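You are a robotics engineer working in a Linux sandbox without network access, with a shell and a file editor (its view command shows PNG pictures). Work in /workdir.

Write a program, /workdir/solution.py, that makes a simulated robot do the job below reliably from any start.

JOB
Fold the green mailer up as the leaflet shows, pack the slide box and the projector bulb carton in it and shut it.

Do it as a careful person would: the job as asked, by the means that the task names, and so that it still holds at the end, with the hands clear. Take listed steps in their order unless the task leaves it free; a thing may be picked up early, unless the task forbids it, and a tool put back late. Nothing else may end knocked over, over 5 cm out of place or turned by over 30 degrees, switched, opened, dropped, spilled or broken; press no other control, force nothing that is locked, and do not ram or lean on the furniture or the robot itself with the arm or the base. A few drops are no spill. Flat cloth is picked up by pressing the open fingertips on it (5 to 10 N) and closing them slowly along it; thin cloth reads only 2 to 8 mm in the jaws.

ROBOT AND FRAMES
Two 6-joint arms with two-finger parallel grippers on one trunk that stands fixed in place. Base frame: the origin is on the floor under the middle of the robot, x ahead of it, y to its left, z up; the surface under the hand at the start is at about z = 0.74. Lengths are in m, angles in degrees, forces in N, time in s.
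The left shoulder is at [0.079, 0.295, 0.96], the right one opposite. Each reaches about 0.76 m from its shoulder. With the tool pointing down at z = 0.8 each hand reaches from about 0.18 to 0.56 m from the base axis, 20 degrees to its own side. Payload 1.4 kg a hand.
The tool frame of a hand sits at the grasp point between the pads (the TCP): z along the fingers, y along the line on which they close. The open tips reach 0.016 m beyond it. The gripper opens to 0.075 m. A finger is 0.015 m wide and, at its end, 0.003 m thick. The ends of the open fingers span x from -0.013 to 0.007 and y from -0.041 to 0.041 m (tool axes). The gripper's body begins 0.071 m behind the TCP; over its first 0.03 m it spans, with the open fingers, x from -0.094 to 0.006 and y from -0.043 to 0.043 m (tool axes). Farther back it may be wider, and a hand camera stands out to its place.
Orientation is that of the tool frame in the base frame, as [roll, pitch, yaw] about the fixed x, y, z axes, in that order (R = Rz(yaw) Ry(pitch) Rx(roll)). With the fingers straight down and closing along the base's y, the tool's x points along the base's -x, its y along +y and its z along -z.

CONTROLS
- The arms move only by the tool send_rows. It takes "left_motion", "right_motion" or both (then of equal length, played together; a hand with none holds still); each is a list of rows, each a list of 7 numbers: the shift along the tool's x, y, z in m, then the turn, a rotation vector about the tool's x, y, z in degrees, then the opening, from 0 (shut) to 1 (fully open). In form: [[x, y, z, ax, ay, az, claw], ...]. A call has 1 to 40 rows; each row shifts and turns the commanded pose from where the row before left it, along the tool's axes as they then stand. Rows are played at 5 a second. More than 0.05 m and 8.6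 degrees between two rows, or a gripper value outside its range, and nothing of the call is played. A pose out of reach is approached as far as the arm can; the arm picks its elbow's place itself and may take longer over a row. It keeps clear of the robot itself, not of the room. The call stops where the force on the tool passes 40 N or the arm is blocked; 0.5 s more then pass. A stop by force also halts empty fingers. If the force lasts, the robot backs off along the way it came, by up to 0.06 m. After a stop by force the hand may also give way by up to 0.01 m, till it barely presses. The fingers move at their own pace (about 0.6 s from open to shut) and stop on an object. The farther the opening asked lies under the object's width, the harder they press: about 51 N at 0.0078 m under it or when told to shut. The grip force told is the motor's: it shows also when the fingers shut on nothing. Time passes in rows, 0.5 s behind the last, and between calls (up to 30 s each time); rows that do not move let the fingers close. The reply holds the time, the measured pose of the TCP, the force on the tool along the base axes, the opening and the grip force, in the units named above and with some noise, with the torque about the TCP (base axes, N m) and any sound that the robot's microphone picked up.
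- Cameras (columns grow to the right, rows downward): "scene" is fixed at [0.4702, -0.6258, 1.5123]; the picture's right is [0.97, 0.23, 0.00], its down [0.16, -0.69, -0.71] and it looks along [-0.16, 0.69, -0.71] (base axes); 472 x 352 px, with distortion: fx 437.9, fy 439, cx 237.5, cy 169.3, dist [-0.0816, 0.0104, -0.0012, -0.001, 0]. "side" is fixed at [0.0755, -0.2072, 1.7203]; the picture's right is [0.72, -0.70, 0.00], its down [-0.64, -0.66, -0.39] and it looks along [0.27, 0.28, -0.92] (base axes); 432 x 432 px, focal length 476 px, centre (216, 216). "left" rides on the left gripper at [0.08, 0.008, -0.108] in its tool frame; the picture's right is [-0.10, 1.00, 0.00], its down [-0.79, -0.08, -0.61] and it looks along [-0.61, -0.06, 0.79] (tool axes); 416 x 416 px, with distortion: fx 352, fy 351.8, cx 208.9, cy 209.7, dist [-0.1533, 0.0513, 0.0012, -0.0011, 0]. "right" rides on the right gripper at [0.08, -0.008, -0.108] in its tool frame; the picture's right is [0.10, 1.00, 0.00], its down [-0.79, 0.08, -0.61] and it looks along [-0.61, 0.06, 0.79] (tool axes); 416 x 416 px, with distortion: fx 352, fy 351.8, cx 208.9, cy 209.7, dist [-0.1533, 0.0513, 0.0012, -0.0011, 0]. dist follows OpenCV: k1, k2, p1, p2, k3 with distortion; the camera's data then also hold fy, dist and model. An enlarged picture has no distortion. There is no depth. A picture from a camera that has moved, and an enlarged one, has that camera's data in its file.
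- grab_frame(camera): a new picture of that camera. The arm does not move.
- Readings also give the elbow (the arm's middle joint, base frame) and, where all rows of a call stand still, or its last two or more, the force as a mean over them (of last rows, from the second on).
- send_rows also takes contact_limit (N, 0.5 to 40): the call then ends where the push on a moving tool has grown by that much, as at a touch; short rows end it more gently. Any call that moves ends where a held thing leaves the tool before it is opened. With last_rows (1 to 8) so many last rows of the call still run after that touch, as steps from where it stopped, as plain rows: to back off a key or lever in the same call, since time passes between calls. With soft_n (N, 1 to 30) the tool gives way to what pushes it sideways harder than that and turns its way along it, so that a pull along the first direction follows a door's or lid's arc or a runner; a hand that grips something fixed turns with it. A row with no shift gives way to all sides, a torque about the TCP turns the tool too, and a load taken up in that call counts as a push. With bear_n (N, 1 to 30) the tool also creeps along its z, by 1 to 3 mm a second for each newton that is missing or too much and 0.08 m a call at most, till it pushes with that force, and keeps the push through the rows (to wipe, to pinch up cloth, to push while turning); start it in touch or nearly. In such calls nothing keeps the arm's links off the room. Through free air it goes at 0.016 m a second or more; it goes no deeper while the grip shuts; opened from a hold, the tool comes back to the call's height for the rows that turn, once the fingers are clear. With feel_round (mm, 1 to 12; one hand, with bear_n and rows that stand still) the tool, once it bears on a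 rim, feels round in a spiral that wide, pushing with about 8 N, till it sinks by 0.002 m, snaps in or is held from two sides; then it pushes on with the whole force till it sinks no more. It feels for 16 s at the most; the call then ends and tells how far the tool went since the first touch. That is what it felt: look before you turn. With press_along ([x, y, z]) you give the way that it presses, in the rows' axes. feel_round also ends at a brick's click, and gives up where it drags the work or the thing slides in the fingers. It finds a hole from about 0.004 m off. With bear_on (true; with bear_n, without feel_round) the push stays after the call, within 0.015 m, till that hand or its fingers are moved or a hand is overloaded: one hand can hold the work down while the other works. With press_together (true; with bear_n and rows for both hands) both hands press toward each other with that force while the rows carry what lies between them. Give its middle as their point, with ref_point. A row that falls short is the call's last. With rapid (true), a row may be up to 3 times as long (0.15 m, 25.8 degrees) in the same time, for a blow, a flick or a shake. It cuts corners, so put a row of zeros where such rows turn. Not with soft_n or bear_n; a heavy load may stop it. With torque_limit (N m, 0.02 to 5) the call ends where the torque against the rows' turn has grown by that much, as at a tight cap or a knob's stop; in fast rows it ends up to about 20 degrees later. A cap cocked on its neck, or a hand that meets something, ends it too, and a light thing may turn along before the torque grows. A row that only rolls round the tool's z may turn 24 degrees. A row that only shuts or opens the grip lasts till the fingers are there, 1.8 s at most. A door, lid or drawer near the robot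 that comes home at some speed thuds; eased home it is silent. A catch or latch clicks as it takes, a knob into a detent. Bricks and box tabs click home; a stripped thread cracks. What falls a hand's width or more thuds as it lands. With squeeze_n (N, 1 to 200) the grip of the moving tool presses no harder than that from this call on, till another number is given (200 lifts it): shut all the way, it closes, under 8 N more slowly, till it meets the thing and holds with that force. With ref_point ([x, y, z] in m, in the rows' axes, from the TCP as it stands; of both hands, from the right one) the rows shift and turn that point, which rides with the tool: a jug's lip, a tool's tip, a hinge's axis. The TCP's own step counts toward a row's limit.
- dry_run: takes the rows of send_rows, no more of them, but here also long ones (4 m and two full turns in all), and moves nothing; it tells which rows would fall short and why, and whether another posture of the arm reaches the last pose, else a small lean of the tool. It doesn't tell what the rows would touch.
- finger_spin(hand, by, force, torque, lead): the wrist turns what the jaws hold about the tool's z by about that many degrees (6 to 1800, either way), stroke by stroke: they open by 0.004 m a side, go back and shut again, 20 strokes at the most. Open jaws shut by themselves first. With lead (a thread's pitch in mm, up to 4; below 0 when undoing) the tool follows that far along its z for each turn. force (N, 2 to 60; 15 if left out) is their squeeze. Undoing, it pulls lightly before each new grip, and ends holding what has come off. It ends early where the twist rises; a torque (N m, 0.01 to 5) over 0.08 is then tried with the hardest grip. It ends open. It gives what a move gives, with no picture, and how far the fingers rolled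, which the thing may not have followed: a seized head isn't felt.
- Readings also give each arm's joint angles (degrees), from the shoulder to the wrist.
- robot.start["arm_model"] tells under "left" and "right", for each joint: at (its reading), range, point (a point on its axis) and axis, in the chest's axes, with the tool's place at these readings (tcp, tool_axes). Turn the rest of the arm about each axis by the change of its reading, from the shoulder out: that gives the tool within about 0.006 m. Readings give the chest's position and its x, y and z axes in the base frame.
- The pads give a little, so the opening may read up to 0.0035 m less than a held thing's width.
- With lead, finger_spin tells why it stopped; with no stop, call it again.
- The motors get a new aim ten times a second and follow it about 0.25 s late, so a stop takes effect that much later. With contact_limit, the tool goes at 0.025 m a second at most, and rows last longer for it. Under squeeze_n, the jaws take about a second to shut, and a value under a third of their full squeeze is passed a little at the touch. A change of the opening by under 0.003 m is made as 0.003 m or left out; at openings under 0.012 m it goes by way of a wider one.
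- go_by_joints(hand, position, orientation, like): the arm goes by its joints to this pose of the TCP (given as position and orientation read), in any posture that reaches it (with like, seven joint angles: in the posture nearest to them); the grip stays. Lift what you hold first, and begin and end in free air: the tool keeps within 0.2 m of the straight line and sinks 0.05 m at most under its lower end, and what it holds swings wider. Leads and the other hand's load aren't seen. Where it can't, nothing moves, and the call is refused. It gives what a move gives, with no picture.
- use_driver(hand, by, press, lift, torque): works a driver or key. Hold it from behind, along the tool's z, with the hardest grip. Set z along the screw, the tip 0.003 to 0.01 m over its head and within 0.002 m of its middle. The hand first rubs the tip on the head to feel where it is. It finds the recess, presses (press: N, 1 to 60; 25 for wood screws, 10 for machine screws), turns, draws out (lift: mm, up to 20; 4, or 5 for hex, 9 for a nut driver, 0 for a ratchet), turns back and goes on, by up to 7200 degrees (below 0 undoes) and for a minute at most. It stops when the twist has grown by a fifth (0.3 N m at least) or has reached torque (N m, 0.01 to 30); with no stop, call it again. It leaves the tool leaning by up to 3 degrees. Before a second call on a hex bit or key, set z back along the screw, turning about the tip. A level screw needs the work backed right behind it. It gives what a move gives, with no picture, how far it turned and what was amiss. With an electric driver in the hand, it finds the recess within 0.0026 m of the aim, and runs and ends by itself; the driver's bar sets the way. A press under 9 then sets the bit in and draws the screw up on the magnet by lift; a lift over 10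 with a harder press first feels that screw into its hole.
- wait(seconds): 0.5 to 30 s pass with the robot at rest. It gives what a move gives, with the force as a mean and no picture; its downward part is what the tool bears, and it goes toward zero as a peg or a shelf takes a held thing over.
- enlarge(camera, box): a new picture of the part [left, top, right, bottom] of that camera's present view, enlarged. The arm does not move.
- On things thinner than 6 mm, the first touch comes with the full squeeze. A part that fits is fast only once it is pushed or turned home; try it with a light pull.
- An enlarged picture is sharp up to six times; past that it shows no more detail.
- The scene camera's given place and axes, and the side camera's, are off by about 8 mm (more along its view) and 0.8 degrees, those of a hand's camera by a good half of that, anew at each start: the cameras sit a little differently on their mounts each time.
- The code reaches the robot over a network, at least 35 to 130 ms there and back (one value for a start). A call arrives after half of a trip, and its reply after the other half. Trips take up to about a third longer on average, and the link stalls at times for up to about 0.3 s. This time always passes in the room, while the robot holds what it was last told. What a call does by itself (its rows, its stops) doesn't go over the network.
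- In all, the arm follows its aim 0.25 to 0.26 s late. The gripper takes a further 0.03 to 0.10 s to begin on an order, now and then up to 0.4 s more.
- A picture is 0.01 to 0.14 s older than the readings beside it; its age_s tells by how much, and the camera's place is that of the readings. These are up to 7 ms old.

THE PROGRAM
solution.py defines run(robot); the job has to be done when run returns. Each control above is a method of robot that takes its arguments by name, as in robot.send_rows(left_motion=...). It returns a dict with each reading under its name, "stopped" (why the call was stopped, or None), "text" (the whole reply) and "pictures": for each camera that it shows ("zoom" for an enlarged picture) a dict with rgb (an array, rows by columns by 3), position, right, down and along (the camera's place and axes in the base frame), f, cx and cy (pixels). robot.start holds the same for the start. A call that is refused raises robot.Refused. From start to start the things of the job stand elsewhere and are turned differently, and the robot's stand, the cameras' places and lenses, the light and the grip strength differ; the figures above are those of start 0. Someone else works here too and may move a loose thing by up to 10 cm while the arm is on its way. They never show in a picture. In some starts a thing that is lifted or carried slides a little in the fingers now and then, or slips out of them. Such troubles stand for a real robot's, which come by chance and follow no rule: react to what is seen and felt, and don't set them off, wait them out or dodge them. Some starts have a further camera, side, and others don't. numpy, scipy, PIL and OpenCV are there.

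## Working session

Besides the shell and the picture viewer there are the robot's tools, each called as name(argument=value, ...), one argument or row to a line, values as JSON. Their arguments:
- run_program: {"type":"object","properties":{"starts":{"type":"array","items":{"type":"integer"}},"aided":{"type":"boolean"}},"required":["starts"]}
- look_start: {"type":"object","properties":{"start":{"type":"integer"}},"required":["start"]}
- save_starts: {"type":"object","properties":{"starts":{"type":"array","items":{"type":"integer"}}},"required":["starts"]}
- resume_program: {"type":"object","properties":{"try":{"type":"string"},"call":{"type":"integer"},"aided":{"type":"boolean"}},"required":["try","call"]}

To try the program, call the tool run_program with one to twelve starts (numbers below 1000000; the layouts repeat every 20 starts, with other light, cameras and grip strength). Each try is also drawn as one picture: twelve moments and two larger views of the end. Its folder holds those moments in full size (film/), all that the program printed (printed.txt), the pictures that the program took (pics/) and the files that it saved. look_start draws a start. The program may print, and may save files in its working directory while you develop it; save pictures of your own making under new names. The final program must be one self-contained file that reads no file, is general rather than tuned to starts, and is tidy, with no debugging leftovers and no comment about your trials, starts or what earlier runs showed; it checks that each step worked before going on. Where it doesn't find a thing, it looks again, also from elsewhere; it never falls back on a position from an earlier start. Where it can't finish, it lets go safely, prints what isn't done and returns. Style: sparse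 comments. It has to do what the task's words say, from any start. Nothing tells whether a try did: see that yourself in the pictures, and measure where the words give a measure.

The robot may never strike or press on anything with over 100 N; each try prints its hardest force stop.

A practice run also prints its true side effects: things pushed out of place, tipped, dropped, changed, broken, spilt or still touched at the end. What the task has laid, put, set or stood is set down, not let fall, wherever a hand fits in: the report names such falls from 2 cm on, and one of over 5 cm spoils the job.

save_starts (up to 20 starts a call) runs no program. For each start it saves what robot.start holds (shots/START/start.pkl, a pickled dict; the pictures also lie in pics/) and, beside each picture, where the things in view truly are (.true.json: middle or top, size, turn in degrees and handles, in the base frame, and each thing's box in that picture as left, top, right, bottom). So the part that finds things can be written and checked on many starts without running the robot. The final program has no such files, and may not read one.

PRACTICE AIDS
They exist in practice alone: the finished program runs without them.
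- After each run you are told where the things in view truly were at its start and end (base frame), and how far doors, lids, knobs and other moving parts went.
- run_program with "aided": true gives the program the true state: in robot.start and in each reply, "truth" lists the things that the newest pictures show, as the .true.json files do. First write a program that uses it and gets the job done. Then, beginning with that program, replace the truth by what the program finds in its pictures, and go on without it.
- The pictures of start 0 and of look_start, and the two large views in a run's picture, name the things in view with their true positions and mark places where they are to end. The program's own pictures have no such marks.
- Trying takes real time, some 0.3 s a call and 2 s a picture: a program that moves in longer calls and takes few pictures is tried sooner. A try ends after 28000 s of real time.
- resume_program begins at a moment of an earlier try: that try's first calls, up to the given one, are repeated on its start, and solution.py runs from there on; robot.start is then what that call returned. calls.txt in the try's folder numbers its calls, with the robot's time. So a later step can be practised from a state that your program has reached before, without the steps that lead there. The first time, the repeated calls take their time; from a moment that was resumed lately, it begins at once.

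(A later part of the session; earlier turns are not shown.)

run_program(
  starts=[229,140,141,142,143,144,145,147,150,152,154,158],
  aided=true,
)

```text
start 229: the program ran to its end; ended at 989 s after 636 calls; force stops 0; side effects: none; picture: runs/149_start229/film.png
truly, at the start (base frame, m): green mailer middle [0.37, 0.002, 0.741], turned -107.0 degrees; slide box middle [0.516, 0.309, 0.749], turned -102.0 degrees; green mailer inside top [0.374, 0.001, 0.743], turned -107.0 degrees; projector bulb carton middle [0.555, -0.176, 0.749], turned -148.0 degrees; knurled panel nut middle [0.31, -0.409, 0.755], turned -90.0 degrees; cartridge fuse middle [0.371, -0.38, 0.761], turned -90.0 degrees; worn impeller middle [0.32, 0.66, 0.753], turned -90.0 degrees; cartridge fuse middle [0.419, -0.38, 0.761], turned -90.0 degrees; panel cover middle [0.308, -0.63, 0.751], turned -90.0 degrees; knurled panel nut middle [0.31, -0.351, 0.755], turned -90.0 degrees; fuse parts board middle [0.4, -0.38, 0.752], turned -90.0 degrees; main plug middle [0.49, -0.38, 0.772], turned -90.0 degrees; fuse panel middle [0.475, -0.63, 0.763], turned -90.0 degrees; scrap tray middle [0.5, 0.615, 0.754], turned -90.0 degrees; pump strainer middle [0.425, 0.85, 0.904], turned -90.0 degrees; pump housing middle [0.434, 0.842, 0.869], turned -90.0 degrees
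truly, at the end (base frame, m): green mailer middle [0.375, 0.02, 0.741], turned -90.0 degrees; slide box middle [0.377, 0.015, 0.752], turned 90.0 degrees; green mailer inside top [0.379, 0.02, 0.743], turned -90.0 degrees; projector bulb carton middle [0.378, 0.017, 0.771], turned -90.0 degrees; knurled panel nut middle [0.31, -0.409, 0.755], turned -90.0 degrees; knurled panel nut middle [0.31, -0.351, 0.755], turned -90.0 degrees; cartridge fuse middle [0.371, -0.38, 0.761], turned -90.0 degrees; cartridge fuse middle [0.419, -0.38, 0.761], turned -90.0 degrees; fuse parts board middle [0.4, -0.38, 0.752], turned -90.0 degrees; main plug middle [0.49, -0.38, 0.772], turned -90.0 degrees; panel cover middle [0.308, -0.63, 0.751], turned -90.0 degrees; worn impeller middle [0.32, 0.66, 0.753], turned -90.0 degrees; fuse panel middle [0.475, -0.63, 0.763], turned -90.0 degrees; scrap tray middle [0.5, 0.615, 0.754], turned -90.0 degrees; green mailer left wall top middle [0.374, 0.1, 0.807], turned to 80.4 degrees (shut 90.0, open 0.0); green mailer left front ear middle [0.345, 0.1, 0.773], turned to 89.5 degrees (shut 90.0, open 0.0)
truly, parts that move: green mailer right inner wall turns from 90 (shut) to 0 (open) degrees: -0 at the start, -0 to 110 on the way, 97.7 at the end; green mailer right wall top turns from 90 (shut) to 0 (open) degrees: -0 at the start, -0.7 to 98.4 on the way, 81.6 at the end; green mailer left inner wall turns from 90 (shut) to 0 (open) degrees: -0 at the start, -0.5 to 109.4 on the way, 98.9 at the end; green mailer back wall turns from 90 (shut) to 0 (open) degrees: -0 at the start, -0 to 94.5 on the way, 91.1 at the end; green mailer left back ear turns from 90 (shut) to 0 (open) degrees: 0 at the start, -14.6 to 170.1 on the way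, 89.5 at the end; green mailer left outer wall turns from 90 (shut) to 0 (open) degrees: -0 at the start, -2 to 90.7 on the way, 89.6 at the end; green mailer right back ear turns from 90 (shut) to 0 (open) degrees: 0 at the start, -14.1 to 172 on the way, 89.5 at the end; green mailer front wall turns from 90 (shut) to 0 (open) degrees: 0 at the start, 0 to 140.8 on the way, 89.2 at the end

start 140: the program ran to its end; ended at 1015 s after 672 calls; force stops 0; side effects: none; picture: runs/149_start140/film.png
truly, at the start (base frame, m): green mailer middle [0.27, 0.08, 0.741], turned -87.0 degrees; slide box middle [0.387, 0.28, 0.749], turned 113.0 degrees; green mailer inside top [0.274, 0.08, 0.743], turned -87.0 degrees; projector bulb carton middle [0.422, -0.182, 0.749], turned -169.0 degrees; green mailer right outer wall middle [0.275, -0.036, 0.741], turned to -0.0 degrees (shut 90.0, open 0.0); green mailer right wall top middle [0.277, -0.072, 0.741], turned to -0.0 degrees (shut 90.0, open 0.0); green mailer left back ear middle [0.348, 0.186, 0.741], turned to 0.0 degrees (shut 90.0, open 0.0); green mailer right inner wall middle [0.279, -0.107, 0.741], turned to -0.0 degrees (shut 90.0, open 0.0); green mailer left outer wall middle [0.265, 0.196, 0.741], turned to -0.0 degrees (shut 90.0, open 0.0); green mailer right front ear middle [0.192, -0.026, 0.741], turned to -0.0 degrees (shut 90.0, open 0.0); green mailer left wall top middle [0.264, 0.231, 0.741], turned to -0.0 degrees (shut 90.0, open 0.0); green mailer right back ear middle [0.357, -0.019, 0.741], turned to 0.0 degrees (shut 90.0, open 0.0); green mailer left lid wing middle [0.432, 0.183, 0.741], turned to 0.0 degrees (shut 90.0, open 0.0); green mailer left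 inner wall middle [0.262, 0.266, 0.741], turned to -0.0 degrees (shut 90.0, open 0.0); green mailer back wall middle [0.354, 0.083, 0.741], turned to -0.0 degrees (shut 90.0, open 0.0); green mailer front wall middle [0.187, 0.076, 0.741], turned to 0.0 degrees (shut 90.0, open 0.0)
truly, at the end (base frame, m): green mailer middle [0.453, -0.004, 0.741], turned -104.0 degrees; slide box middle [0.452, -0.001, 0.752], turned 76.0 degrees; green mailer inside top [0.457, -0.005, 0.743], turned -104.0 degrees; projector bulb carton middle [0.453, -0.006, 0.771], turned -103.0 degrees; cartridge fuse middle [0.271, -0.48, 0.761], turned -90.0 degrees; cartridge fuse middle [0.319, -0.48, 0.761], turned -90.0 degrees; knurled panel nut middle [0.21, -0.451, 0.755], turned -90.0 degrees; main plug middle [0.39, -0.48, 0.772], turned -90.0 degrees; fuse parts board middle [0.3, -0.48, 0.752], turned -90.0 degrees; knurled panel nut middle [0.21, -0.509, 0.755], turned -90.0 degrees; worn impeller middle [0.22, 0.56, 0.753], turned -90.0 degrees; scrap tray middle [0.4, 0.515, 0.754], turned -90.0 degrees; panel cover middle [0.208, -0.73, 0.751], turned -90.0 degrees; fuse panel middle [0.375, -0.73, 0.763], turned -90.0 degrees; green mailer right wall top middle [0.434, -0.082, 0.807], turned to 82.4 degrees (shut 90.0, open 0.0); green mailer right front ear middle [0.405, -0.074, 0.773], turned to 89.5 degrees (shut 90.0, open 0.0)
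truly, parts that move: green mailer right outer wall turns from 90 (shut) to 0 (open) degrees: -0 at the start, -4 to 90.5 on the way, 89.6 at the end; green mailer right wall top turns from 90 (shut) to 0 (open) degrees: -0 at the start, -1 to 98.2 on the way, 82.4 at the end; green mailer left back ear turns from 90 (shut) to 0 (open) degrees: 0 at the start, -21.4 to 169.7 on the way, 89.5 at the end; green mailer right inner wall turns from 90 (shut) to 0 (open) degrees: -0 at the start, -0 to 109.8 on the way, 96.9 at the end; green mailer left outer wall turns from 90 (shut) to 0 (open) degrees: -0 at the start, -0.1 to 90.5 on the way, 89.6 at the end; green mailer right front ear turns from 90 (shut) to 0 (open) degrees: -0 at the start, -23.1 to 172 on the way, 89.5 at the end; green mailer left wall top turns from 90 (shut) to 0 (open) degrees: -0 at the start, -0.2 to 96.7 on the way, 82.5 at the end; green mailer right back ear turns from 90 (shut) to 0 (open) degrees: 0 at the start, -24.9 to 172 on the way, 89.5 at the end

start 141: the program ran to its end; ended at 987 s after 623 calls; force stops 0; side effects: none; picture: runs/149_start141/film.png
truly, at the start (base frame, m): green mailer middle [0.289, -0.032, 0.741], turned -78.0 degrees; slide box middle [0.599, 0.169, 0.749], turned 170.0 degrees; green mailer inside top [0.293, -0.032, 0.743], turned -78.0 degrees; projector bulb carton middle [0.365, -0.361, 0.749], turned 165.0 degrees; steel wing nut middle [0.344, 0.596, 0.917], turned -90.0 degrees; cartridge fuse middle [0.321, -0.58, 0.761], turned -90.0 degrees; knurled panel nut middle [0.26, -0.551, 0.755], turned -90.0 degrees; knurled panel nut middle [0.26, -0.609, 0.755], turned -90.0 degrees; cartridge fuse middle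 [0.369, -0.58, 0.761], turned -90.0 degrees; fuse parts board middle [0.35, -0.58, 0.752], turned -90.0 degrees; main plug middle [0.44, -0.58, 0.772], turned -90.0 degrees; pump strainer middle [0.375, 0.65, 0.904], turned -90.0 degrees; worn impeller middle [0.27, 0.46, 0.753], turned -90.0 degrees; pump housing middle [0.384, 0.642, 0.869], turned -90.0 degrees; pump gasket middle [0.375, 0.65, 0.841], turned -90.0 degrees; scrap tray middle [0.45, 0.415, 0.754], turned -90.0 degrees
truly, at the end (base frame, m): green mailer middle [0.323, 0.012, 0.741], turned -76.0 degrees; slide box middle [0.328, 0.014, 0.752], turned 105.0 degrees; green mailer inside top [0.327, 0.013, 0.743], turned -76.0 degrees; projector bulb carton middle [0.328, 0.014, 0.771], turned -75.0 degrees; worn impeller middle [0.27, 0.46, 0.753], turned -90.0 degrees; knurled panel nut middle [0.26, -0.551, 0.755], turned -90.0 degrees; pump strainer middle [0.375, 0.65, 0.904], turned -90.0 degrees; pump housing middle [0.384, 0.642, 0.869], turned -90.0 degrees; cartridge fuse middle [0.321, -0.58, 0.761], turned -90.0 degrees; cartridge fuse middle [0.369, -0.58, 0.761], turned -90.0 degrees; knurled panel nut middle [0.26, -0.609, 0.755], turned -90.0 degrees; scrap tray middle [0.45, 0.415, 0.754], turned -90.0 degrees; fuse parts board middle [0.35, -0.58, 0.752], turned -90.0 degrees; main plug middle [0.44, -0.58, 0.772], turned -90.0 degrees; pump motor middle [0.375, 0.65, 0.828], turned -90.0 degrees; green mailer left wall top middle [0.304, 0.09, 0.807], turned to 82.3 degrees (shut 90.0, open 0.0)
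truly, parts that move: green mailer right inner wall turns from 90 (shut) to 0 (open) degrees: -0 at the start, -0 to 107.4 on the way, 96 at the end; green mailer back wall turns from 90 (shut) to 0 (open) degrees: -0 at the start, -0 to 92.7 on the way, 91.1 at the end; green mailer right back ear turns from 90 (shut) to 0 (open) degrees: 0 at the start, -32.7 to 172 on the way, 89.5 at the end; green mailer lid turns from 90 (shut) to 0 (open) degrees: -0 at the start, -6.7 to 86.5 on the way, 53.1 at the end; green mailer left back ear turns from 90 (shut) to 0 (open) degrees: 0 at the start, -27.7 to 172 on the way, 89.5 at the end; green mailer right outer wall turns from 90 (shut) to 0 (open) degrees: -0 at the start, -8.8 to 90.5 on the way, 89.6 at the end; green mailer left outer wall turns from 90 (shut) to 0 (open) degrees: -0 at the start, -0.1 to 90.5 on the way, 89.6 at the end; green mailer right lid wing turns from 90 (shut) to 0 (open) degrees: 0 at the start, -0.5 to 167.6 on the way, 93.9 at the end

start 142: the program ran to its end; ended at 866 s after 593 calls; force stops 0; side effects: none; picture: runs/149_start142/film.png
truly, at the start (base frame, m): green mailer middle [0.349, 0.02, 0.741], turned -69.0 degrees; slide box middle [0.473, 0.265, 0.749], turned 4.0 degrees; green mailer inside top [0.352, 0.021, 0.743], turned -69.0 degrees; projector bulb carton middle [0.544, -0.142, 0.749], turned -158.0 degrees; knurled panel nut middle [0.31, -0.459, 0.755], turned -90.0 degrees; knurled panel nut middle [0.31, -0.401, 0.755], turned -90.0 degrees; cartridge fuse middle [0.371, -0.43, 0.761], turned -90.0 degrees; green mailer left inner wall middle [0.283, 0.195, 0.741], turned to -0.0 degrees (shut 90.0, open 0.0); green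 mailer left wall top middle [0.295, 0.162, 0.741], turned to -0.0 degrees (shut 90.0, open 0.0); cartridge fuse middle [0.419, -0.43, 0.761], turned -90.0 degrees; green mailer left back ear middle [0.39, 0.145, 0.741], turned to 0.0 degrees (shut 90.0, open 0.0); green mailer left outer wall middle [0.308, 0.128, 0.741], turned to -0.0 degrees (shut 90.0, open 0.0); fuse parts board middle [0.4, -0.43, 0.752], turned -90.0 degrees; green mailer left lid wing middle [0.47, 0.168, 0.741], turned to 0.0 degrees (shut 90.0, open 0.0); green mailer left front ear middle [0.235, 0.087, 0.741], turned to -0.0 degrees (shut 90.0, open 0.0); main plug middle [0.49, -0.43, 0.772], turned -90.0 degrees
truly, at the end (base frame, m): green mailer middle [0.35, 0.014, 0.741], turned -89.0 degrees; slide box middle [0.349, 0.016, 0.752], turned -89.0 degrees; green mailer inside top [0.354, 0.014, 0.743], turned -89.0 degrees; projector bulb carton middle [0.354, 0.011, 0.771], turned -89.0 degrees; knurled panel nut middle [0.31, -0.401, 0.755], turned -90.0 degrees; knurled panel nut middle [0.31, -0.459, 0.755], turned -90.0 degrees; cartridge fuse middle [0.371, -0.43, 0.761], turned -90.0 degrees; cartridge fuse middle [0.419, -0.43, 0.761], turned -90.0 degrees; fuse parts board middle [0.4, -0.43, 0.752], turned -90.0 degrees; main plug middle [0.49, -0.43, 0.772], turned -90.0 degrees; worn impeller middle [0.32, 0.61, 0.753], turned -90.0 degrees; panel cover middle [0.308, -0.68, 0.751], turned -90.0 degrees; scrap tray middle [0.5, 0.565, 0.754], turned -90.0 degrees; green mailer left wall top middle [0.348, 0.094, 0.807], turned to 80.2 degrees (shut 90.0, open 0.0); green mailer left outer wall middle [0.348, 0.098, 0.774], turned to 89.7 degrees (shut 90.0, open 0.0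); green mailer left front ear middle [0.318, 0.094, 0.773], turned to 89.5 degrees (shut 90.0, open 0.0)
truly, parts that move: green mailer left inner wall turns from 90 (shut) to 0 (open) degrees: -0 at the start, -0.8 to 110 on the way, 99 at the end; green mailer left wall top turns from 90 (shut) to 0 (open) degrees: -0 at the start, -0 to 91.2 on the way, 80.2 at the end; green mailer left back ear turns from 90 (shut) to 0 (open) degrees: 0 at the start, -15.3 to 165.5 on the way, 89.5 at the end; green mailer left outer wall turns from 90 (shut) to 0 (open) degrees: -0 at the start, -0.1 to 90.6 on the way, 89.7 at the end; green mailer left lid wing turns from 90 (shut) to 0 (open) degrees: 0 at the start, -4.4 to 172 on the way, 97.1 at the end; green mailer left front ear turns from 90 (shut) to 0 (open) degrees: -0 at the start, -11.9 to 165.5 on the way, 89.5 at the end; green mailer back wall turns from 90 (shut) to 0 (open) degrees: -0 at the start, -0.1 to 92.7 on the way, 91 at the end; green mailer lid turns from 90 (shut) to 0 (open) degrees: -0 at the start, -7.3 to 91.5 on the way, 91.5 at the end

start 143: the program ran to its end; ended at 924 s after 627 calls; force stops 0; side effects: none; picture: runs/149_start143/film.png
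truly, at the start (base frame, m): green mailer middle [0.31, -0.07, 0.741], turned -66.0 degrees; slide box middle [0.501, 0.238, 0.749], turned 115.0 degrees; green mailer inside top [0.313, -0.069, 0.743], turned -66.0 degrees; projector bulb carton middle [0.541, -0.211, 0.749], turned 42.0 degrees; knurled panel nut middle [0.31, -0.559, 0.755], turned -90.0 degrees; knurled panel nut middle [0.31, -0.501, 0.755], turned -90.0 degrees; cartridge fuse middle [0.371, -0.53, 0.761], turned -90.0 degrees; green mailer left back ear middle [0.344, 0.057, 0.741], turned to 0.0 degrees (shut 90.0, open 0.0); cartridge fuse middle [0.419, -0.53, 0.761], turned -90.0 degrees; green mailer left wall top middle [0.249, 0.069, 0.741], turned to -0.0 degrees (shut 90.0, open 0.0); green mailer left outer wall middle [0.263, 0.036, 0.741], turned to -0.0 degrees (shut 90.0, open 0.0); green mailer left inner wall middle [0.235, 0.101, 0.741], turned to -0.0 degrees (shut 90.0, open 0.0); green mailer left lid wing middle [0.423, 0.084, 0.741], turned to 0.0 degrees (shut 90.0, open 0.0); fuse parts board middle [0.4, -0.53, 0.752], turned -90.0 degrees; green mailer back wall middle [0.387, -0.037, 0.741], turned to -0.0 degrees (shut 90.0, open 0.0); main plug middle [0.49, -0.53, 0.772], turned -90.0 degrees
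truly, at the end (base frame, m): green mailer middle [0.357, 0.014, 0.741], turned -87.0 degrees; slide box middle [0.36, 0.012, 0.752], turned 93.0 degrees; green mailer inside top [0.361, 0.014, 0.743], turned -87.0 degrees; projector bulb carton middle [0.361, 0.011, 0.771], turned 94.0 degrees; knurled panel nut middle [0.31, -0.501, 0.755], turned -90.0 degrees; worn impeller middle [0.32, 0.51, 0.753], turned -90.0 degrees; cartridge fuse middle [0.371, -0.53, 0.761], turned -90.0 degrees; knurled panel nut middle [0.31, -0.559, 0.755], turned -90.0 degrees; cartridge fuse middle [0.419, -0.53, 0.761], turned -90.0 degrees; fuse parts board middle [0.4, -0.53, 0.752], turned -90.0 degrees; main plug middle [0.49, -0.53, 0.772], turned -90.0 degrees; scrap tray middle [0.5, 0.465, 0.754], turned -90.0 degrees; pump strainer middle [0.425, 0.7, 0.904], turned -90.0 degrees; pump housing middle [0.434, 0.692, 0.869], turned -90.0 degrees; pump gasket middle [0.425, 0.7, 0.841], turned -90.0 degrees; steel wing nut middle [0.487, 0.7, 0.917], turned -90.0 degrees
truly, parts that move: green mailer left back ear turns from 90 (shut) to 0 (open) degrees: 0 at the start, -15.2 to 169.3 on the way, 89.5 at the end; green mailer left wall top turns from 90 (shut) to 0 (open) degrees: -0 at the start, -0 to 91.6 on the way, 80.7 at the end; green mailer left outer wall turns from 90 (shut) to 0 (open) degrees: -0 at the start, -0.1 to 90.7 on the way, 89.6 at the end; green mailer left inner wall turns from 90 (shut) to 0 (open) degrees: -0 at the start, -0.1 to 107.6 on the way, 98.6 at the end; green mailer left lid wing turns from 90 (shut) to 0 (open) degrees: 0 at the start, 0 to 172 on the way, 97.4 at the end; green mailer back wall turns from 90 (shut) to 0 (open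) degrees: -0 at the start, -0 to 95.8 on the way, 91.2 at the end; green mailer right inner wall turns from 90 (shut) to 0 (open) degrees: -0 at the start, -0 to 110.1 on the way, 91.6 at the end; green mailer right front ear turns from 90 (shut) to 0 (open) degrees: -0 at the start, -15.8 to 172 on the way, 89.5 at the end

start 144: the program ran to its end; ended at 1041 s after 699 calls; force stops 0; side effects: none; picture: runs/149_start144/film.png
truly, at the start (base frame, m): green mailer middle [0.392, -0.016, 0.741], turned -108.0 degrees; slide box middle [0.645, 0.254, 0.749], turned 171.0 degrees; green mailer inside top [0.396, -0.017, 0.743], turned -108.0 degrees; projector bulb carton middle [0.501, -0.25, 0.749], turned 116.0 degrees; knurled panel nut middle [0.31, -0.451, 0.755], turned -90.0 degrees; knurled panel nut middle [0.31, -0.509, 0.755], turned -90.0 degrees; cartridge fuse middle [0.371, -0.48, 0.761], turned -90.0 degrees; worn impeller middle [0.32, 0.56, 0.753], turned -90.0 degrees; cartridge fuse middle [0.419, -0.48, 0.761], turned -90.0 degrees; fuse parts board middle [0.4, -0.48, 0.752], turned -90.0 degrees; main plug middle [0.49, -0.48, 0.772], turned -90.0 degrees; scrap tray middle [0.5, 0.515, 0.754], turned -90.0 degrees; pump housing middle [0.434, 0.742, 0.869], turned -90.0 degrees; pump gasket middle [0.425, 0.75, 0.841], turned -90.0 degrees; panel cover middle [0.308, -0.73, 0.751], turned -90.0 degrees; green mailer right inner wall middle [0.333, -0.193, 0.741], turned to -0.0 degrees (shut 90.0, open 0.0)
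truly, at the end (base frame, m): green mailer middle [0.37, 0.035, 0.741], turned -85.0 degrees; slide box middle [0.377, 0.035, 0.752], turned 93.0 degrees; green mailer inside top [0.374, 0.036, 0.743], turned -85.0 degrees; projector bulb carton middle [0.377, 0.036, 0.771], turned -87.0 degrees; knurled panel nut middle [0.31, -0.451, 0.755], turned -90.0 degrees; knurled panel nut middle [0.31, -0.509, 0.755], turned -90.0 degrees; cartridge fuse middle [0.371, -0.48, 0.761], turned -90.0 degrees; cartridge fuse middle [0.419, -0.48, 0.761], turned -90.0 degrees; fuse parts board middle [0.4, -0.48, 0.752], turned -90.0 degrees; main plug middle [0.49, -0.48, 0.772], turned -90.0 degrees; scrap tray middle [0.5, 0.515, 0.754], turned -90.0 degrees; green mailer left lid wing middle [0.411, 0.135, 0.856], turned to 0.3 degrees (shut 90.0, open 0.0); green mailer left wall top middle [0.363, 0.115, 0.807], turned to 81.5 degrees (shut 90.0, open 0.0); green mailer left outer wall middle [0.363, 0.119, 0.774], turned to 89.6 degrees (shut 90.0, open 0.0); green mailer left inner wall middle [0.363, 0.111, 0.776], turned to 97.8 degrees (shut 90.0, open 0.0); panel cover middle [0.308, -0.73, 0.751], turned -90.0 degrees
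truly, parts that move: green mailer right inner wall turns from 90 (shut) to 0 (open) degrees: -0 at the start, -0 to 110.5 on the way, 97.7 at the end; green mailer right wall top turns from 90 (shut) to 0 (open) degrees: -0 at the start, -0.8 to 98.1 on the way, 81.6 at the end; green mailer right outer wall turns from 90 (shut) to 0 (open) degrees: -0 at the start, -5.1 to 90.5 on the way, 89.6 at the end; green mailer right back ear turns from 90 (shut) to 0 (open) degrees: 0 at the start, -24.3 to 172 on the way, 89.6 at the end; green mailer back wall turns from 90 (shut) to 0 (open) degrees: -0 at the start, -0 to 93.3 on the way, 90.2 at the end; green mailer front wall turns from 90 (shut) to 0 (open) degrees: 0 at the start, 0 to 143.7 on the way, 89.4 at the end; green mailer left outer wall turns from 90 (shut) to 0 (open) degrees: -0 at the start, -0.8 to 90.5 on the way, 89.6 at the end; green mailer left back ear turns from 90 (shut) to 0 (open) degrees: 0 at the start, -20.7 to 166.1 on the way, 89.5 at the end

start 145: the program ran to its end; ended at 883 s after 602 calls; force stops 0; side effects: none; picture: runs/149_start145/film.png
truly, at the start (base frame, m): green mailer middle [0.377, 0.095, 0.741], turned -79.0 degrees; slide box middle [0.543, 0.329, 0.749], turned -109.0 degrees; green mailer inside top [0.381, 0.096, 0.743], turned -79.0 degrees; projector bulb carton middle [0.558, -0.146, 0.749], turned 4.0 degrees; cartridge fuse middle [0.371, -0.43, 0.761], turned -90.0 degrees; cartridge fuse middle [0.419, -0.43, 0.761], turned -90.0 degrees; knurled panel nut middle [0.31, -0.459, 0.755], turned -90.0 degrees; knurled panel nut middle [0.31, -0.401, 0.755], turned -90.0 degrees; fuse parts board middle [0.4, -0.43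, 0.752], turned -90.0 degrees; main plug middle [0.49, -0.43, 0.772], turned -90.0 degrees; worn impeller middle [0.32, 0.61, 0.753], turned -90.0 degrees; panel cover middle [0.308, -0.68, 0.751], turned -90.0 degrees; steel wing nut middle [0.394, 0.746, 0.917], turned -90.0 degrees; fuse panel middle [0.475, -0.68, 0.763], turned -90.0 degrees; green mailer left inner wall middle [0.342, 0.279, 0.741], turned to -0.0 degrees (shut 90.0, open 0.0); pump strainer middle [0.425, 0.8, 0.904], turned -90.0 degrees
truly, at the end (base frame, m): green mailer middle [0.352, 0.023, 0.741], turned -89.0 degrees; slide box middle [0.355, 0.021, 0.752], turned 91.0 degrees; green mailer inside top [0.356, 0.023, 0.743], turned -89.0 degrees; projector bulb carton middle [0.357, 0.02, 0.771], turned 91.0 degrees; knurled panel nut middle [0.31, -0.401, 0.755], turned -90.0 degrees; knurled panel nut middle [0.31, -0.459, 0.755], turned -90.0 degrees; cartridge fuse middle [0.371, -0.43, 0.761], turned -90.0 degrees; cartridge fuse middle [0.419, -0.43, 0.761], turned -90.0 degrees; fuse parts board middle [0.4, -0.43, 0.752], turned -90.0 degrees; main plug middle [0.49, -0.43, 0.772], turned -90.0 degrees; worn impeller middle [0.32, 0.61, 0.753], turned -90.0 degrees; scrap tray middle [0.5, 0.565, 0.754], turned -90.0 degrees; panel cover middle [0.308, -0.68, 0.751], turned -90.0 degrees; green mailer left wall top middle [0.351, 0.103, 0.807], turned to 80.1 degrees (shut 90.0, open 0.0); green mailer left outer wall middle [0.351, 0.106, 0.774], turned to 89.7 degrees (shut 90.0, open 0.0); green mailer left front ear middle [0.321, 0.102, 0.773], turned to 89.5 degrees (shut 90.0, open 0.0)
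truly, parts that move: green mailer left inner wall turns from 90 (shut) to 0 (open) degrees: -0 at the start, -0 to 109.6 on the way, 99.2 at the end; green mailer left wall top turns from 90 (shut) to 0 (open) degrees: -0 at the start, -0.1 to 90.6 on the way, 80.1 at the end; green mailer left outer wall turns from 90 (shut) to 0 (open) degrees: -0 at the start, -0.9 to 90.6 on the way, 89.7 at the end; green mailer left front ear turns from 90 (shut) to 0 (open) degrees: -0 at the start, -18.2 to 172 on the way, 89.5 at the end; green mailer back wall turns from 90 (shut) to 0 (open) degrees: -0 at the start, -0 to 93.5 on the way, 91.2 at the end; green mailer right back ear turns from 90 (shut) to 0 (open) degrees: 0 at the start, -16 to 172 on the way, 89.5 at the end; green mailer right outer wall turns from 90 (shut) to 0 (open) degrees: -0 at the start, -1.4 to 90.5 on the way, 89.6 at the end; green mailer front wall turns from 90 (shut) to 0 (open) degrees: 0 at the start, 0 to 144.7 on the way, 89.2 at the end

start 147: the program ran to its end; ended at 967 s after 656 calls; force stops 0; side effects: none; picture: runs/149_start147/film.png
truly, at the start (base frame, m): green mailer middle [0.281, 0.054, 0.741], turned -128.0 degrees; slide box middle [0.606, 0.295, 0.749], turned -17.0 degrees; green mailer inside top [0.284, 0.051, 0.743], turned -128.0 degrees; projector bulb carton middle [0.473, -0.245, 0.749], turned -37.0 degrees; green mailer right back ear middle [0.282, -0.078, 0.741], turned to 0.0 degrees (shut 90.0, open 0.0); green mailer right outer wall middle [0.209, -0.037, 0.741], turned to -0.0 degrees (shut 90.0, open 0.0); worn impeller middle [0.27, 0.56, 0.753], turned -90.0 degrees; green mailer right wall top middle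 [0.187, -0.065, 0.741], turned to -0.0 degrees (shut 90.0, open 0.0); green mailer right lid wing middle [0.352, -0.125, 0.741], turned to 0.0 degrees (shut 90.0, open 0.0); green mailer right inner wall middle [0.165, -0.093, 0.741], turned to -0.0 degrees (shut 90.0, open 0.0); green mailer back wall middle [0.347, 0.001, 0.741], turned to -0.0 degrees (shut 90.0, open 0.0); green mailer lid middle [0.412, -0.05, 0.741], turned to -0.0 degrees (shut 90.0, open 0.0); green mailer right front ear middle [0.153, 0.025, 0.741], turned to -0.0 degrees (shut 90.0, open 0.0); green mailer front wall middle [0.216, 0.106, 0.741], turned to 0.0 degrees (shut 90.0, open 0.0); scrap tray middle [0.45, 0.515, 0.754], turned -90.0 degrees; pump housing middle [0.384, 0.742, 0.869], turned -90.0 degrees
truly, at the end (base frame, m): green mailer middle [0.388, 0.009, 0.741], turned -90.0 degrees; slide box middle [0.391, 0.009, 0.752], turned -91.0 degrees; green mailer inside top [0.392, 0.009, 0.743], turned -90.0 degrees; projector bulb carton middle [0.393, 0.006, 0.771], turned 89.0 degrees; knurled panel nut middle [0.26, -0.451, 0.755], turned -90.0 degrees; cartridge fuse middle [0.321, -0.48, 0.761], turned -90.0 degrees; cartridge fuse middle [0.369, -0.48, 0.761], turned -90.0 degrees; knurled panel nut middle [0.26, -0.509, 0.755], turned -90.0 degrees; fuse parts board middle [0.35, -0.48, 0.752], turned -90.0 degrees; main plug middle [0.44, -0.48, 0.772], turned -90.0 degrees; worn impeller middle [0.27, 0.56, 0.753], turned -90.0 degrees; scrap tray middle [0.45, 0.515, 0.754], turned -90.0 degrees; panel cover middle [0.258, -0.73, 0.751], turned -90.0 degrees; green mailer left wall top middle [0.388, 0.09, 0.807], turned to 84.2 degrees (shut 90.0, open 0.0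); pump motor middle [0.375, 0.75, 0.828], turned -90.0 degrees; green mailer left front ear middle [0.359, 0.09, 0.773], turned to 89.5 degrees (shut 90.0, open 0.0)
truly, parts that move: green mailer right back ear turns from 90 (shut) to 0 (open) degrees: 0 at the start, -14.4 to 172 on the way, 89.5 at the end; green mailer right outer wall turns from 90 (shut) to 0 (open) degrees: -0 at the start, -1.3 to 90.5 on the way, 89.6 at the end; green mailer right wall top turns from 90 (shut) to 0 (open) degrees: -0 at the start, -0.7 to 98.1 on the way, 84.4 at the end; green mailer right lid wing turns from 90 (shut) to 0 (open) degrees: 0 at the start, -0.4 to 170.9 on the way, 95.8 at the end; green mailer right inner wall turns from 90 (shut) to 0 (open) degrees: -0 at the start, -0 to 110 on the way, 95 at the end; green mailer back wall turns from 90 (shut) to 0 (open) degrees: -0 at the start, -0 to 101.1 on the way, 90.6 at the end; green mailer lid turns from 90 (shut) to 0 (open) degrees: -0 at the start, -6.9 to 91.5 on the way, 91.5 at the end; green mailer right front ear turns from 90 (shut) to 0 (open) degrees: -0 at the start, -12.7 to 172 on the way, 89.5 at the end

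start 150: the program ran to its end; ended at 961 s after 669 calls; force stops 0; side effects: none; picture: runs/149_start150/film.png
truly, at the start (base frame, m): green mailer middle [0.383, -0.015, 0.741], turned -104.0 degrees; slide box middle [0.535, 0.141, 0.749], turned -19.0 degrees; green mailer inside top [0.387, -0.016, 0.743], turned -104.0 degrees; projector bulb carton middle [0.511, -0.297, 0.749], turned 53.0 degrees; worn impeller middle [0.37, 0.51, 0.753], turned -90.0 degrees; knurled panel nut middle [0.36, -0.501, 0.755], turned -90.0 degrees; knurled panel nut middle [0.36, -0.559, 0.755], turned -90.0 degrees; cartridge fuse middle [0.421, -0.53, 0.761], turned -90.0 degrees; pump strainer middle [0.475, 0.7, 0.904], turned -90.0 degrees; cartridge fuse middle [0.469, -0.53, 0.761], turned -90.0 degrees; pump housing middle [0.484, 0.692, 0.869], turned -90.0 degrees; fuse parts board middle [0.45, -0.53, 0.752], turned -90.0 degrees; pump gasket middle [0.475, 0.7, 0.841], turned -90.0 degrees; scrap tray middle [0.55, 0.465, 0.754], turned -90.0 degrees; steel wing nut middle [0.444, 0.754, 0.917], turned -90.0 degrees; pump motor middle [0.475, 0.7, 0.828], turned -90.0 degrees
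truly, at the end (base frame, m): green mailer middle [0.496, -0.03, 0.741], turned -115.0 degrees; slide box middle [0.492, -0.031, 0.752], turned -113.0 degrees; green mailer inside top [0.5, -0.032, 0.743], turned -115.0 degrees; projector bulb carton middle [0.493, -0.03, 0.771], turned 68.0 degrees; knurled panel nut middle [0.36, -0.501, 0.755], turned -90.0 degrees; worn impeller middle [0.37, 0.51, 0.753], turned -90.0 degrees; knurled panel nut middle [0.36, -0.559, 0.755], turned -90.0 degrees; cartridge fuse middle [0.421, -0.53, 0.761], turned -90.0 degrees; steel wing nut middle [0.444, 0.646, 0.917], turned -90.0 degrees; cartridge fuse middle [0.469, -0.53, 0.761], turned -90.0 degrees; fuse parts board middle [0.45, -0.53, 0.752], turned -90.0 degrees; main plug middle [0.54, -0.53, 0.772], turned -90.0 degrees; pump strainer middle [0.475, 0.7, 0.904], turned -90.0 degrees; scrap tray middle [0.55, 0.465, 0.754], turned -90.0 degrees; pump housing middle [0.484, 0.692, 0.869], turned -90.0 degrees; pump gasket middle [0.475, 0.7, 0.841], turned -90.0 degrees
truly, parts that move: green mailer right inner wall turns from 90 (shut) to 0 (open) degrees: -0 at the start, -0 to 110.4 on the way, 93.4 at the end; green mailer right wall top turns from 90 (shut) to 0 (open) degrees: -0 at the start, -0.7 to 98.2 on the way, 85.9 at the end; green mailer back wall turns from 90 (shut) to 0 (open) degrees: -0 at the start, -0 to 95.6 on the way, 90.8 at the end; green mailer left outer wall turns from 90 (shut) to 0 (open) degrees: -0 at the start, -0.1 to 90.5 on the way, 89.7 at the end; green mailer front wall turns from 90 (shut) to 0 (open) degrees: 0 at the start, -1.1 to 145.7 on the way, 90.7 at the end; green mailer left back ear turns from 90 (shut)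 to 0 (open) degrees: 0 at the start, -15.1 to 169.2 on the way, 89.5 at the end; green mailer right back ear turns from 90 (shut) to 0 (open) degrees: 0 at the start, -14.7 to 172 on the way, 89.5 at the end; green mailer right outer wall turns from 90 (shut) to 0 (open) degrees: -0 at the start, -1.2 to 90.5 on the way, 89.6 at the end

start 152: the program ran to its end; ended at 956 s after 646 calls; force stops 0; side effects: none; picture: runs/149_start152/film.png
truly, at the start (base frame, m): green mailer middle [0.323, 0.011, 0.741], turned -102.0 degrees; slide box middle [0.522, 0.168, 0.749], turned -6.0 degrees; green mailer inside top [0.327, 0.01, 0.743], turned -102.0 degrees; projector bulb carton middle [0.497, -0.241, 0.749], turned 120.0 degrees; steel wing nut middle [0.344, 0.646, 0.917], turned -90.0 degrees; pump strainer middle [0.375, 0.7, 0.904], turned -90.0 degrees; pump housing middle [0.384, 0.692, 0.869], turned -90.0 degrees; worn impeller middle [0.27, 0.51, 0.753], turned -90.0 degrees; steel wing nut middle [0.437, 0.7, 0.917], turned -90.0 degrees; pump gasket middle [0.375, 0.7, 0.841], turned -90.0 degrees; scrap tray middle [0.45, 0.465, 0.754], turned -90.0 degrees; knurled panel nut middle [0.26, -0.501, 0.755], turned -90.0 degrees; pump motor middle [0.375, 0.7, 0.828], turned -90.0 degrees; cartridge fuse middle [0.321, -0.53, 0.761], turned -90.0 degrees; knurled panel nut middle [0.26, -0.559, 0.755], turned -90.0 degrees; cartridge fuse middle [0.369, -0.53, 0.761], turned -90.0 degrees
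truly, at the end (base frame, m): green mailer middle [0.368, 0.009, 0.741], turned -90.0 degrees; slide box middle [0.37, 0.01, 0.752], turned -89.0 degrees; green mailer inside top [0.372, 0.009, 0.743], turned -90.0 degrees; projector bulb carton middle [0.372, 0.008, 0.771], turned -89.0 degrees; knurled panel nut middle [0.26, -0.501, 0.755], turned -90.0 degrees; steel wing nut middle [0.344, 0.646, 0.917], turned -90.0 degrees; cartridge fuse middle [0.321, -0.53, 0.761], turned -90.0 degrees; worn impeller middle [0.27, 0.51, 0.753], turned -90.0 degrees; cartridge fuse middle [0.369, -0.53, 0.761], turned -90.0 degrees; knurled panel nut middle [0.26, -0.559, 0.755], turned -90.0 degrees; fuse parts board middle [0.35, -0.53, 0.752], turned -90.0 degrees; main plug middle [0.44, -0.53, 0.772], turned -90.0 degrees; scrap tray middle [0.45, 0.465, 0.754], turned -90.0 degrees; pump strainer middle [0.375, 0.7, 0.904], turned -90.0 degrees; pump housing middle [0.384, 0.692, 0.869], turned -90.0 degrees; steel wing nut middle [0.437, 0.7, 0.917], turned -90.0 degrees
truly, parts that move: green mailer left inner wall turns from 90 (shut) to 0 (open) degrees: -0 at the start, -2.7 to 110.3 on the way, 95.4 at the end; green mailer right inner wall turns from 90 (shut) to 0 (open) degrees: -0 at the start, -0 to 110.2 on the way, 97 at the end; green mailer back wall turns from 90 (shut) to 0 (open) degrees: -0 at the start, -0 to 93.4 on the way, 91.2 at the end; green mailer left back ear turns from 90 (shut) to 0 (open) degrees: 0 at the start, -15.7 to 168 on the way, 89.5 at the end; green mailer lid turns from 90 (shut) to 0 (open) degrees: -0 at the start, -6.7 to 91.5 on the way, 91.5 at the end; green mailer right back ear turns from 90 (shut) to 0 (open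) degrees: 0 at the start, -14.1 to 172 on the way, 89.5 at the end; green mailer left lid wing turns from 90 (shut) to 0 (open) degrees: 0 at the start, -2.9 to 172 on the way, 97.5 at the end; green mailer left outer wall turns from 90 (shut) to 0 (open) degrees: -0 at the start, -1.5 to 90.7 on the way, 89.6 at the end

start 154: the program ran to its end; ended at 896 s after 574 calls; force stops 0; side effects: none; picture: runs/149_start154/film.png
truly, at the start (base frame, m): green mailer middle [0.294, 0.06, 0.741], turned -89.0 degrees; slide box middle [0.56, 0.434, 0.749], turned 132.0 degrees; green mailer inside top [0.298, 0.06, 0.743], turned -89.0 degrees; projector bulb carton middle [0.462, -0.129, 0.749], turned -60.0 degrees; green mailer right outer wall middle [0.296, -0.056, 0.741], turned to -0.0 degrees (shut 90.0, open 0.0); green mailer right front ear middle [0.213, -0.044, 0.741], turned to -0.0 degrees (shut 90.0, open 0.0); green mailer right wall top middle [0.297, -0.092, 0.741], turned to -0.0 degrees (shut 90.0, open 0.0); green mailer front wall middle [0.21, 0.058, 0.741], turned to 0.0 degrees (shut 90.0, open 0.0); green mailer right back ear middle [0.379, -0.041, 0.741], turned to 0.0 degrees (shut 90.0, open 0.0); green mailer right inner wall middle [0.298, -0.127, 0.741], turned to -0.0 degrees (shut 90.0, open 0.0); green mailer back wall middle [0.378, 0.062, 0.741], turned to -0.0 degrees (shut 90.0, open 0.0); green mailer left outer wall middle [0.292, 0.176, 0.741], turned to -0.0 degrees (shut 90.0, open 0.0); green mailer left wall top middle [0.291, 0.212, 0.741], turned to -0.0 degrees (shut 90.0, open 0.0); green mailer left inner wall middle [0.29, 0.247, 0.741], turned to -0.0 degrees (shut 90.0, open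 0.0); green mailer left front ear middle [0.209, 0.161, 0.741], turned to -0.0 degrees (shut 90.0, open 0.0); green mailer left back ear middle [0.374, 0.164, 0.741], turned to 0.0 degrees (shut 90.0, open 0.0)
truly, at the end (base frame, m): green mailer middle [0.367, 0.021, 0.741], turned -88.0 degrees; slide box middle [0.368, 0.022, 0.752], turned -88.0 degrees; green mailer inside top [0.371, 0.021, 0.743], turned -88.0 degrees; projector bulb carton middle [0.367, 0.02, 0.771], turned 92.0 degrees; knurled panel nut middle [0.26, -0.409, 0.755], turned -90.0 degrees; cartridge fuse middle [0.321, -0.38, 0.761], turned -90.0 degrees; knurled panel nut middle [0.26, -0.351, 0.755], turned -90.0 degrees; cartridge fuse middle [0.369, -0.38, 0.761], turned -90.0 degrees; fuse parts board middle [0.35, -0.38, 0.752], turned -90.0 degrees; main plug middle [0.44, -0.38, 0.772], turned -90.0 degrees; panel cover middle [0.258, -0.63, 0.751], turned -90.0 degrees; worn impeller middle [0.27, 0.66, 0.753], turned -90.0 degrees; scrap tray middle [0.45, 0.615, 0.754], turned -90.0 degrees; fuse panel middle [0.425, -0.63, 0.763], turned -90.0 degrees; green mailer left wall top middle [0.364, 0.101, 0.807], turned to 85.0 degrees (shut 90.0, open 0.0); green mailer left front ear middle [0.335, 0.1, 0.773], turned to 89.5 degrees (shut 90.0, open 0.0)
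truly, parts that move: green mailer right outer wall turns from 90 (shut) to 0 (open) degrees: -0 at the start, -1.1 to 90.5 on the way, 89.6 at the end; green mailer right front ear turns from 90 (shut) to 0 (open) degrees: -0 at the start, -11.3 to 172 on the way, 89.5 at the end; green mailer right wall top turns from 90 (shut) to 0 (open) degrees: -0 at the start, -1.1 to 98.3 on the way, 86.9 at the end; green mailer front wall turns from 90 (shut) to 0 (open) degrees: 0 at the start, 0 to 142 on the way, 89.2 at the end; green mailer right back ear turns from 90 (shut) to 0 (open) degrees: 0 at the start, -14.1 to 171.1 on the way, 89.5 at the end; green mailer right inner wall turns from 90 (shut) to 0 (open) degrees: -0 at the start, -0 to 110.5 on the way, 92.5 at the end; green mailer back wall turns from 90 (shut) to 0 (open) degrees: -0 at the start, -0 to 94.4 on the way, 90.4 at the end; green mailer left outer wall turns from 90 (shut) to 0 (open) degrees: -0 at the start, -1.2 to 90.6 on the way, 89.6 at the end

start 158: the program ran to its end; ended at 1082 s after 703 calls; force stops 0; side effects: none; picture: runs/149_start158/film.png
truly, at the start (base frame, m): green mailer middle [0.336, -0.103, 0.741], turned -91.0 degrees; slide box middle [0.49, 0.253, 0.749], turned -8.0 degrees; green mailer inside top [0.34, -0.103, 0.743], turned -91.0 degrees; projector bulb carton middle [0.543, -0.367, 0.749], turned -74.0 degrees; steel wing nut middle [0.344, 0.596, 0.917], turned -90.0 degrees; pump strainer middle [0.375, 0.65, 0.904], turned -90.0 degrees; cartridge fuse middle [0.321, -0.58, 0.761], turned -90.0 degrees; knurled panel nut middle [0.26, -0.551, 0.755], turned -90.0 degrees; knurled panel nut middle [0.26, -0.609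, 0.755], turned -90.0 degrees; pump housing middle [0.384, 0.642, 0.869], turned -90.0 degrees; cartridge fuse middle [0.369, -0.58, 0.761], turned -90.0 degrees; pump gasket middle [0.375, 0.65, 0.841], turned -90.0 degrees; fuse parts board middle [0.35, -0.58, 0.752], turned -90.0 degrees; scrap tray middle [0.45, 0.415, 0.754], turned -90.0 degrees; worn impeller middle [0.27, 0.46, 0.753], turned -90.0 degrees; main plug middle [0.44, -0.58, 0.772], turned -90.0 degrees
truly, at the end (base frame, m): green mailer middle [0.326, -0.001, 0.741], turned -80.0 degrees; slide box middle [0.328, -0.002, 0.752], turned -80.0 degrees; green mailer inside top [0.33, -0.001, 0.743], turned -80.0 degrees; projector bulb carton middle [0.33, -0.001, 0.771], turned 101.0 degrees; worn impeller middle [0.27, 0.46, 0.753], turned -90.0 degrees; knurled panel nut middle [0.26, -0.551, 0.755], turned -90.0 degrees; pump strainer middle [0.375, 0.65, 0.904], turned -90.0 degrees; pump housing middle [0.384, 0.642, 0.869], turned -90.0 degrees; cartridge fuse middle [0.321, -0.58, 0.761], turned -90.0 degrees; scrap tray middle [0.45, 0.415, 0.754], turned -90.0 degrees; cartridge fuse middle [0.369, -0.58, 0.761], turned -90.0 degrees; pump gasket middle [0.375, 0.65, 0.841], turned -90.0 degrees; knurled panel nut middle [0.26, -0.609, 0.755], turned -90.0 degrees; fuse parts board middle [0.35, -0.58, 0.752], turned -90.0 degrees; main plug middle [0.44, -0.58, 0.772], turned -90.0 degrees; pump motor middle [0.375, 0.65, 0.828], turned -90.0 degrees
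truly, parts that move: green mailer right inner wall turns from 90 (shut) to 0 (open) degrees: -0 at the start, -0 to 104.8 on the way, 86 at the end; green mailer right wall top turns from 90 (shut) to 0 (open) degrees: -0 at the start, -0.6 to 98.4 on the way, 93.3 at the end; green mailer back wall turns from 90 (shut) to 0 (open) degrees: -0 at the start, -0 to 93.2 on the way, 91.1 at the end; green mailer left back ear turns from 90 (shut) to 0 (open) degrees: 0 at the start, -15.4 to 172 on the way, 89.5 at the end; green mailer lid turns from 90 (shut) to 0 (open) degrees: -0 at the start, -6.9 to 86.3 on the way, 52.7 at the end; green mailer left outer wall turns from 90 (shut) to 0 (open) degrees: -0 at the start, -1 to 90.6 on the way, 89.7 at the end; green mailer right back ear turns from 90 (shut) to 0 (open) degrees: 0 at the start, -14.8 to 171.8 on the way, 89.5 at the end; green mailer left lid wing turns from 90 (shut) to 0 (open) degrees: 0 at the start, -0.2 to 172 on the way, 97.5 at the end
```

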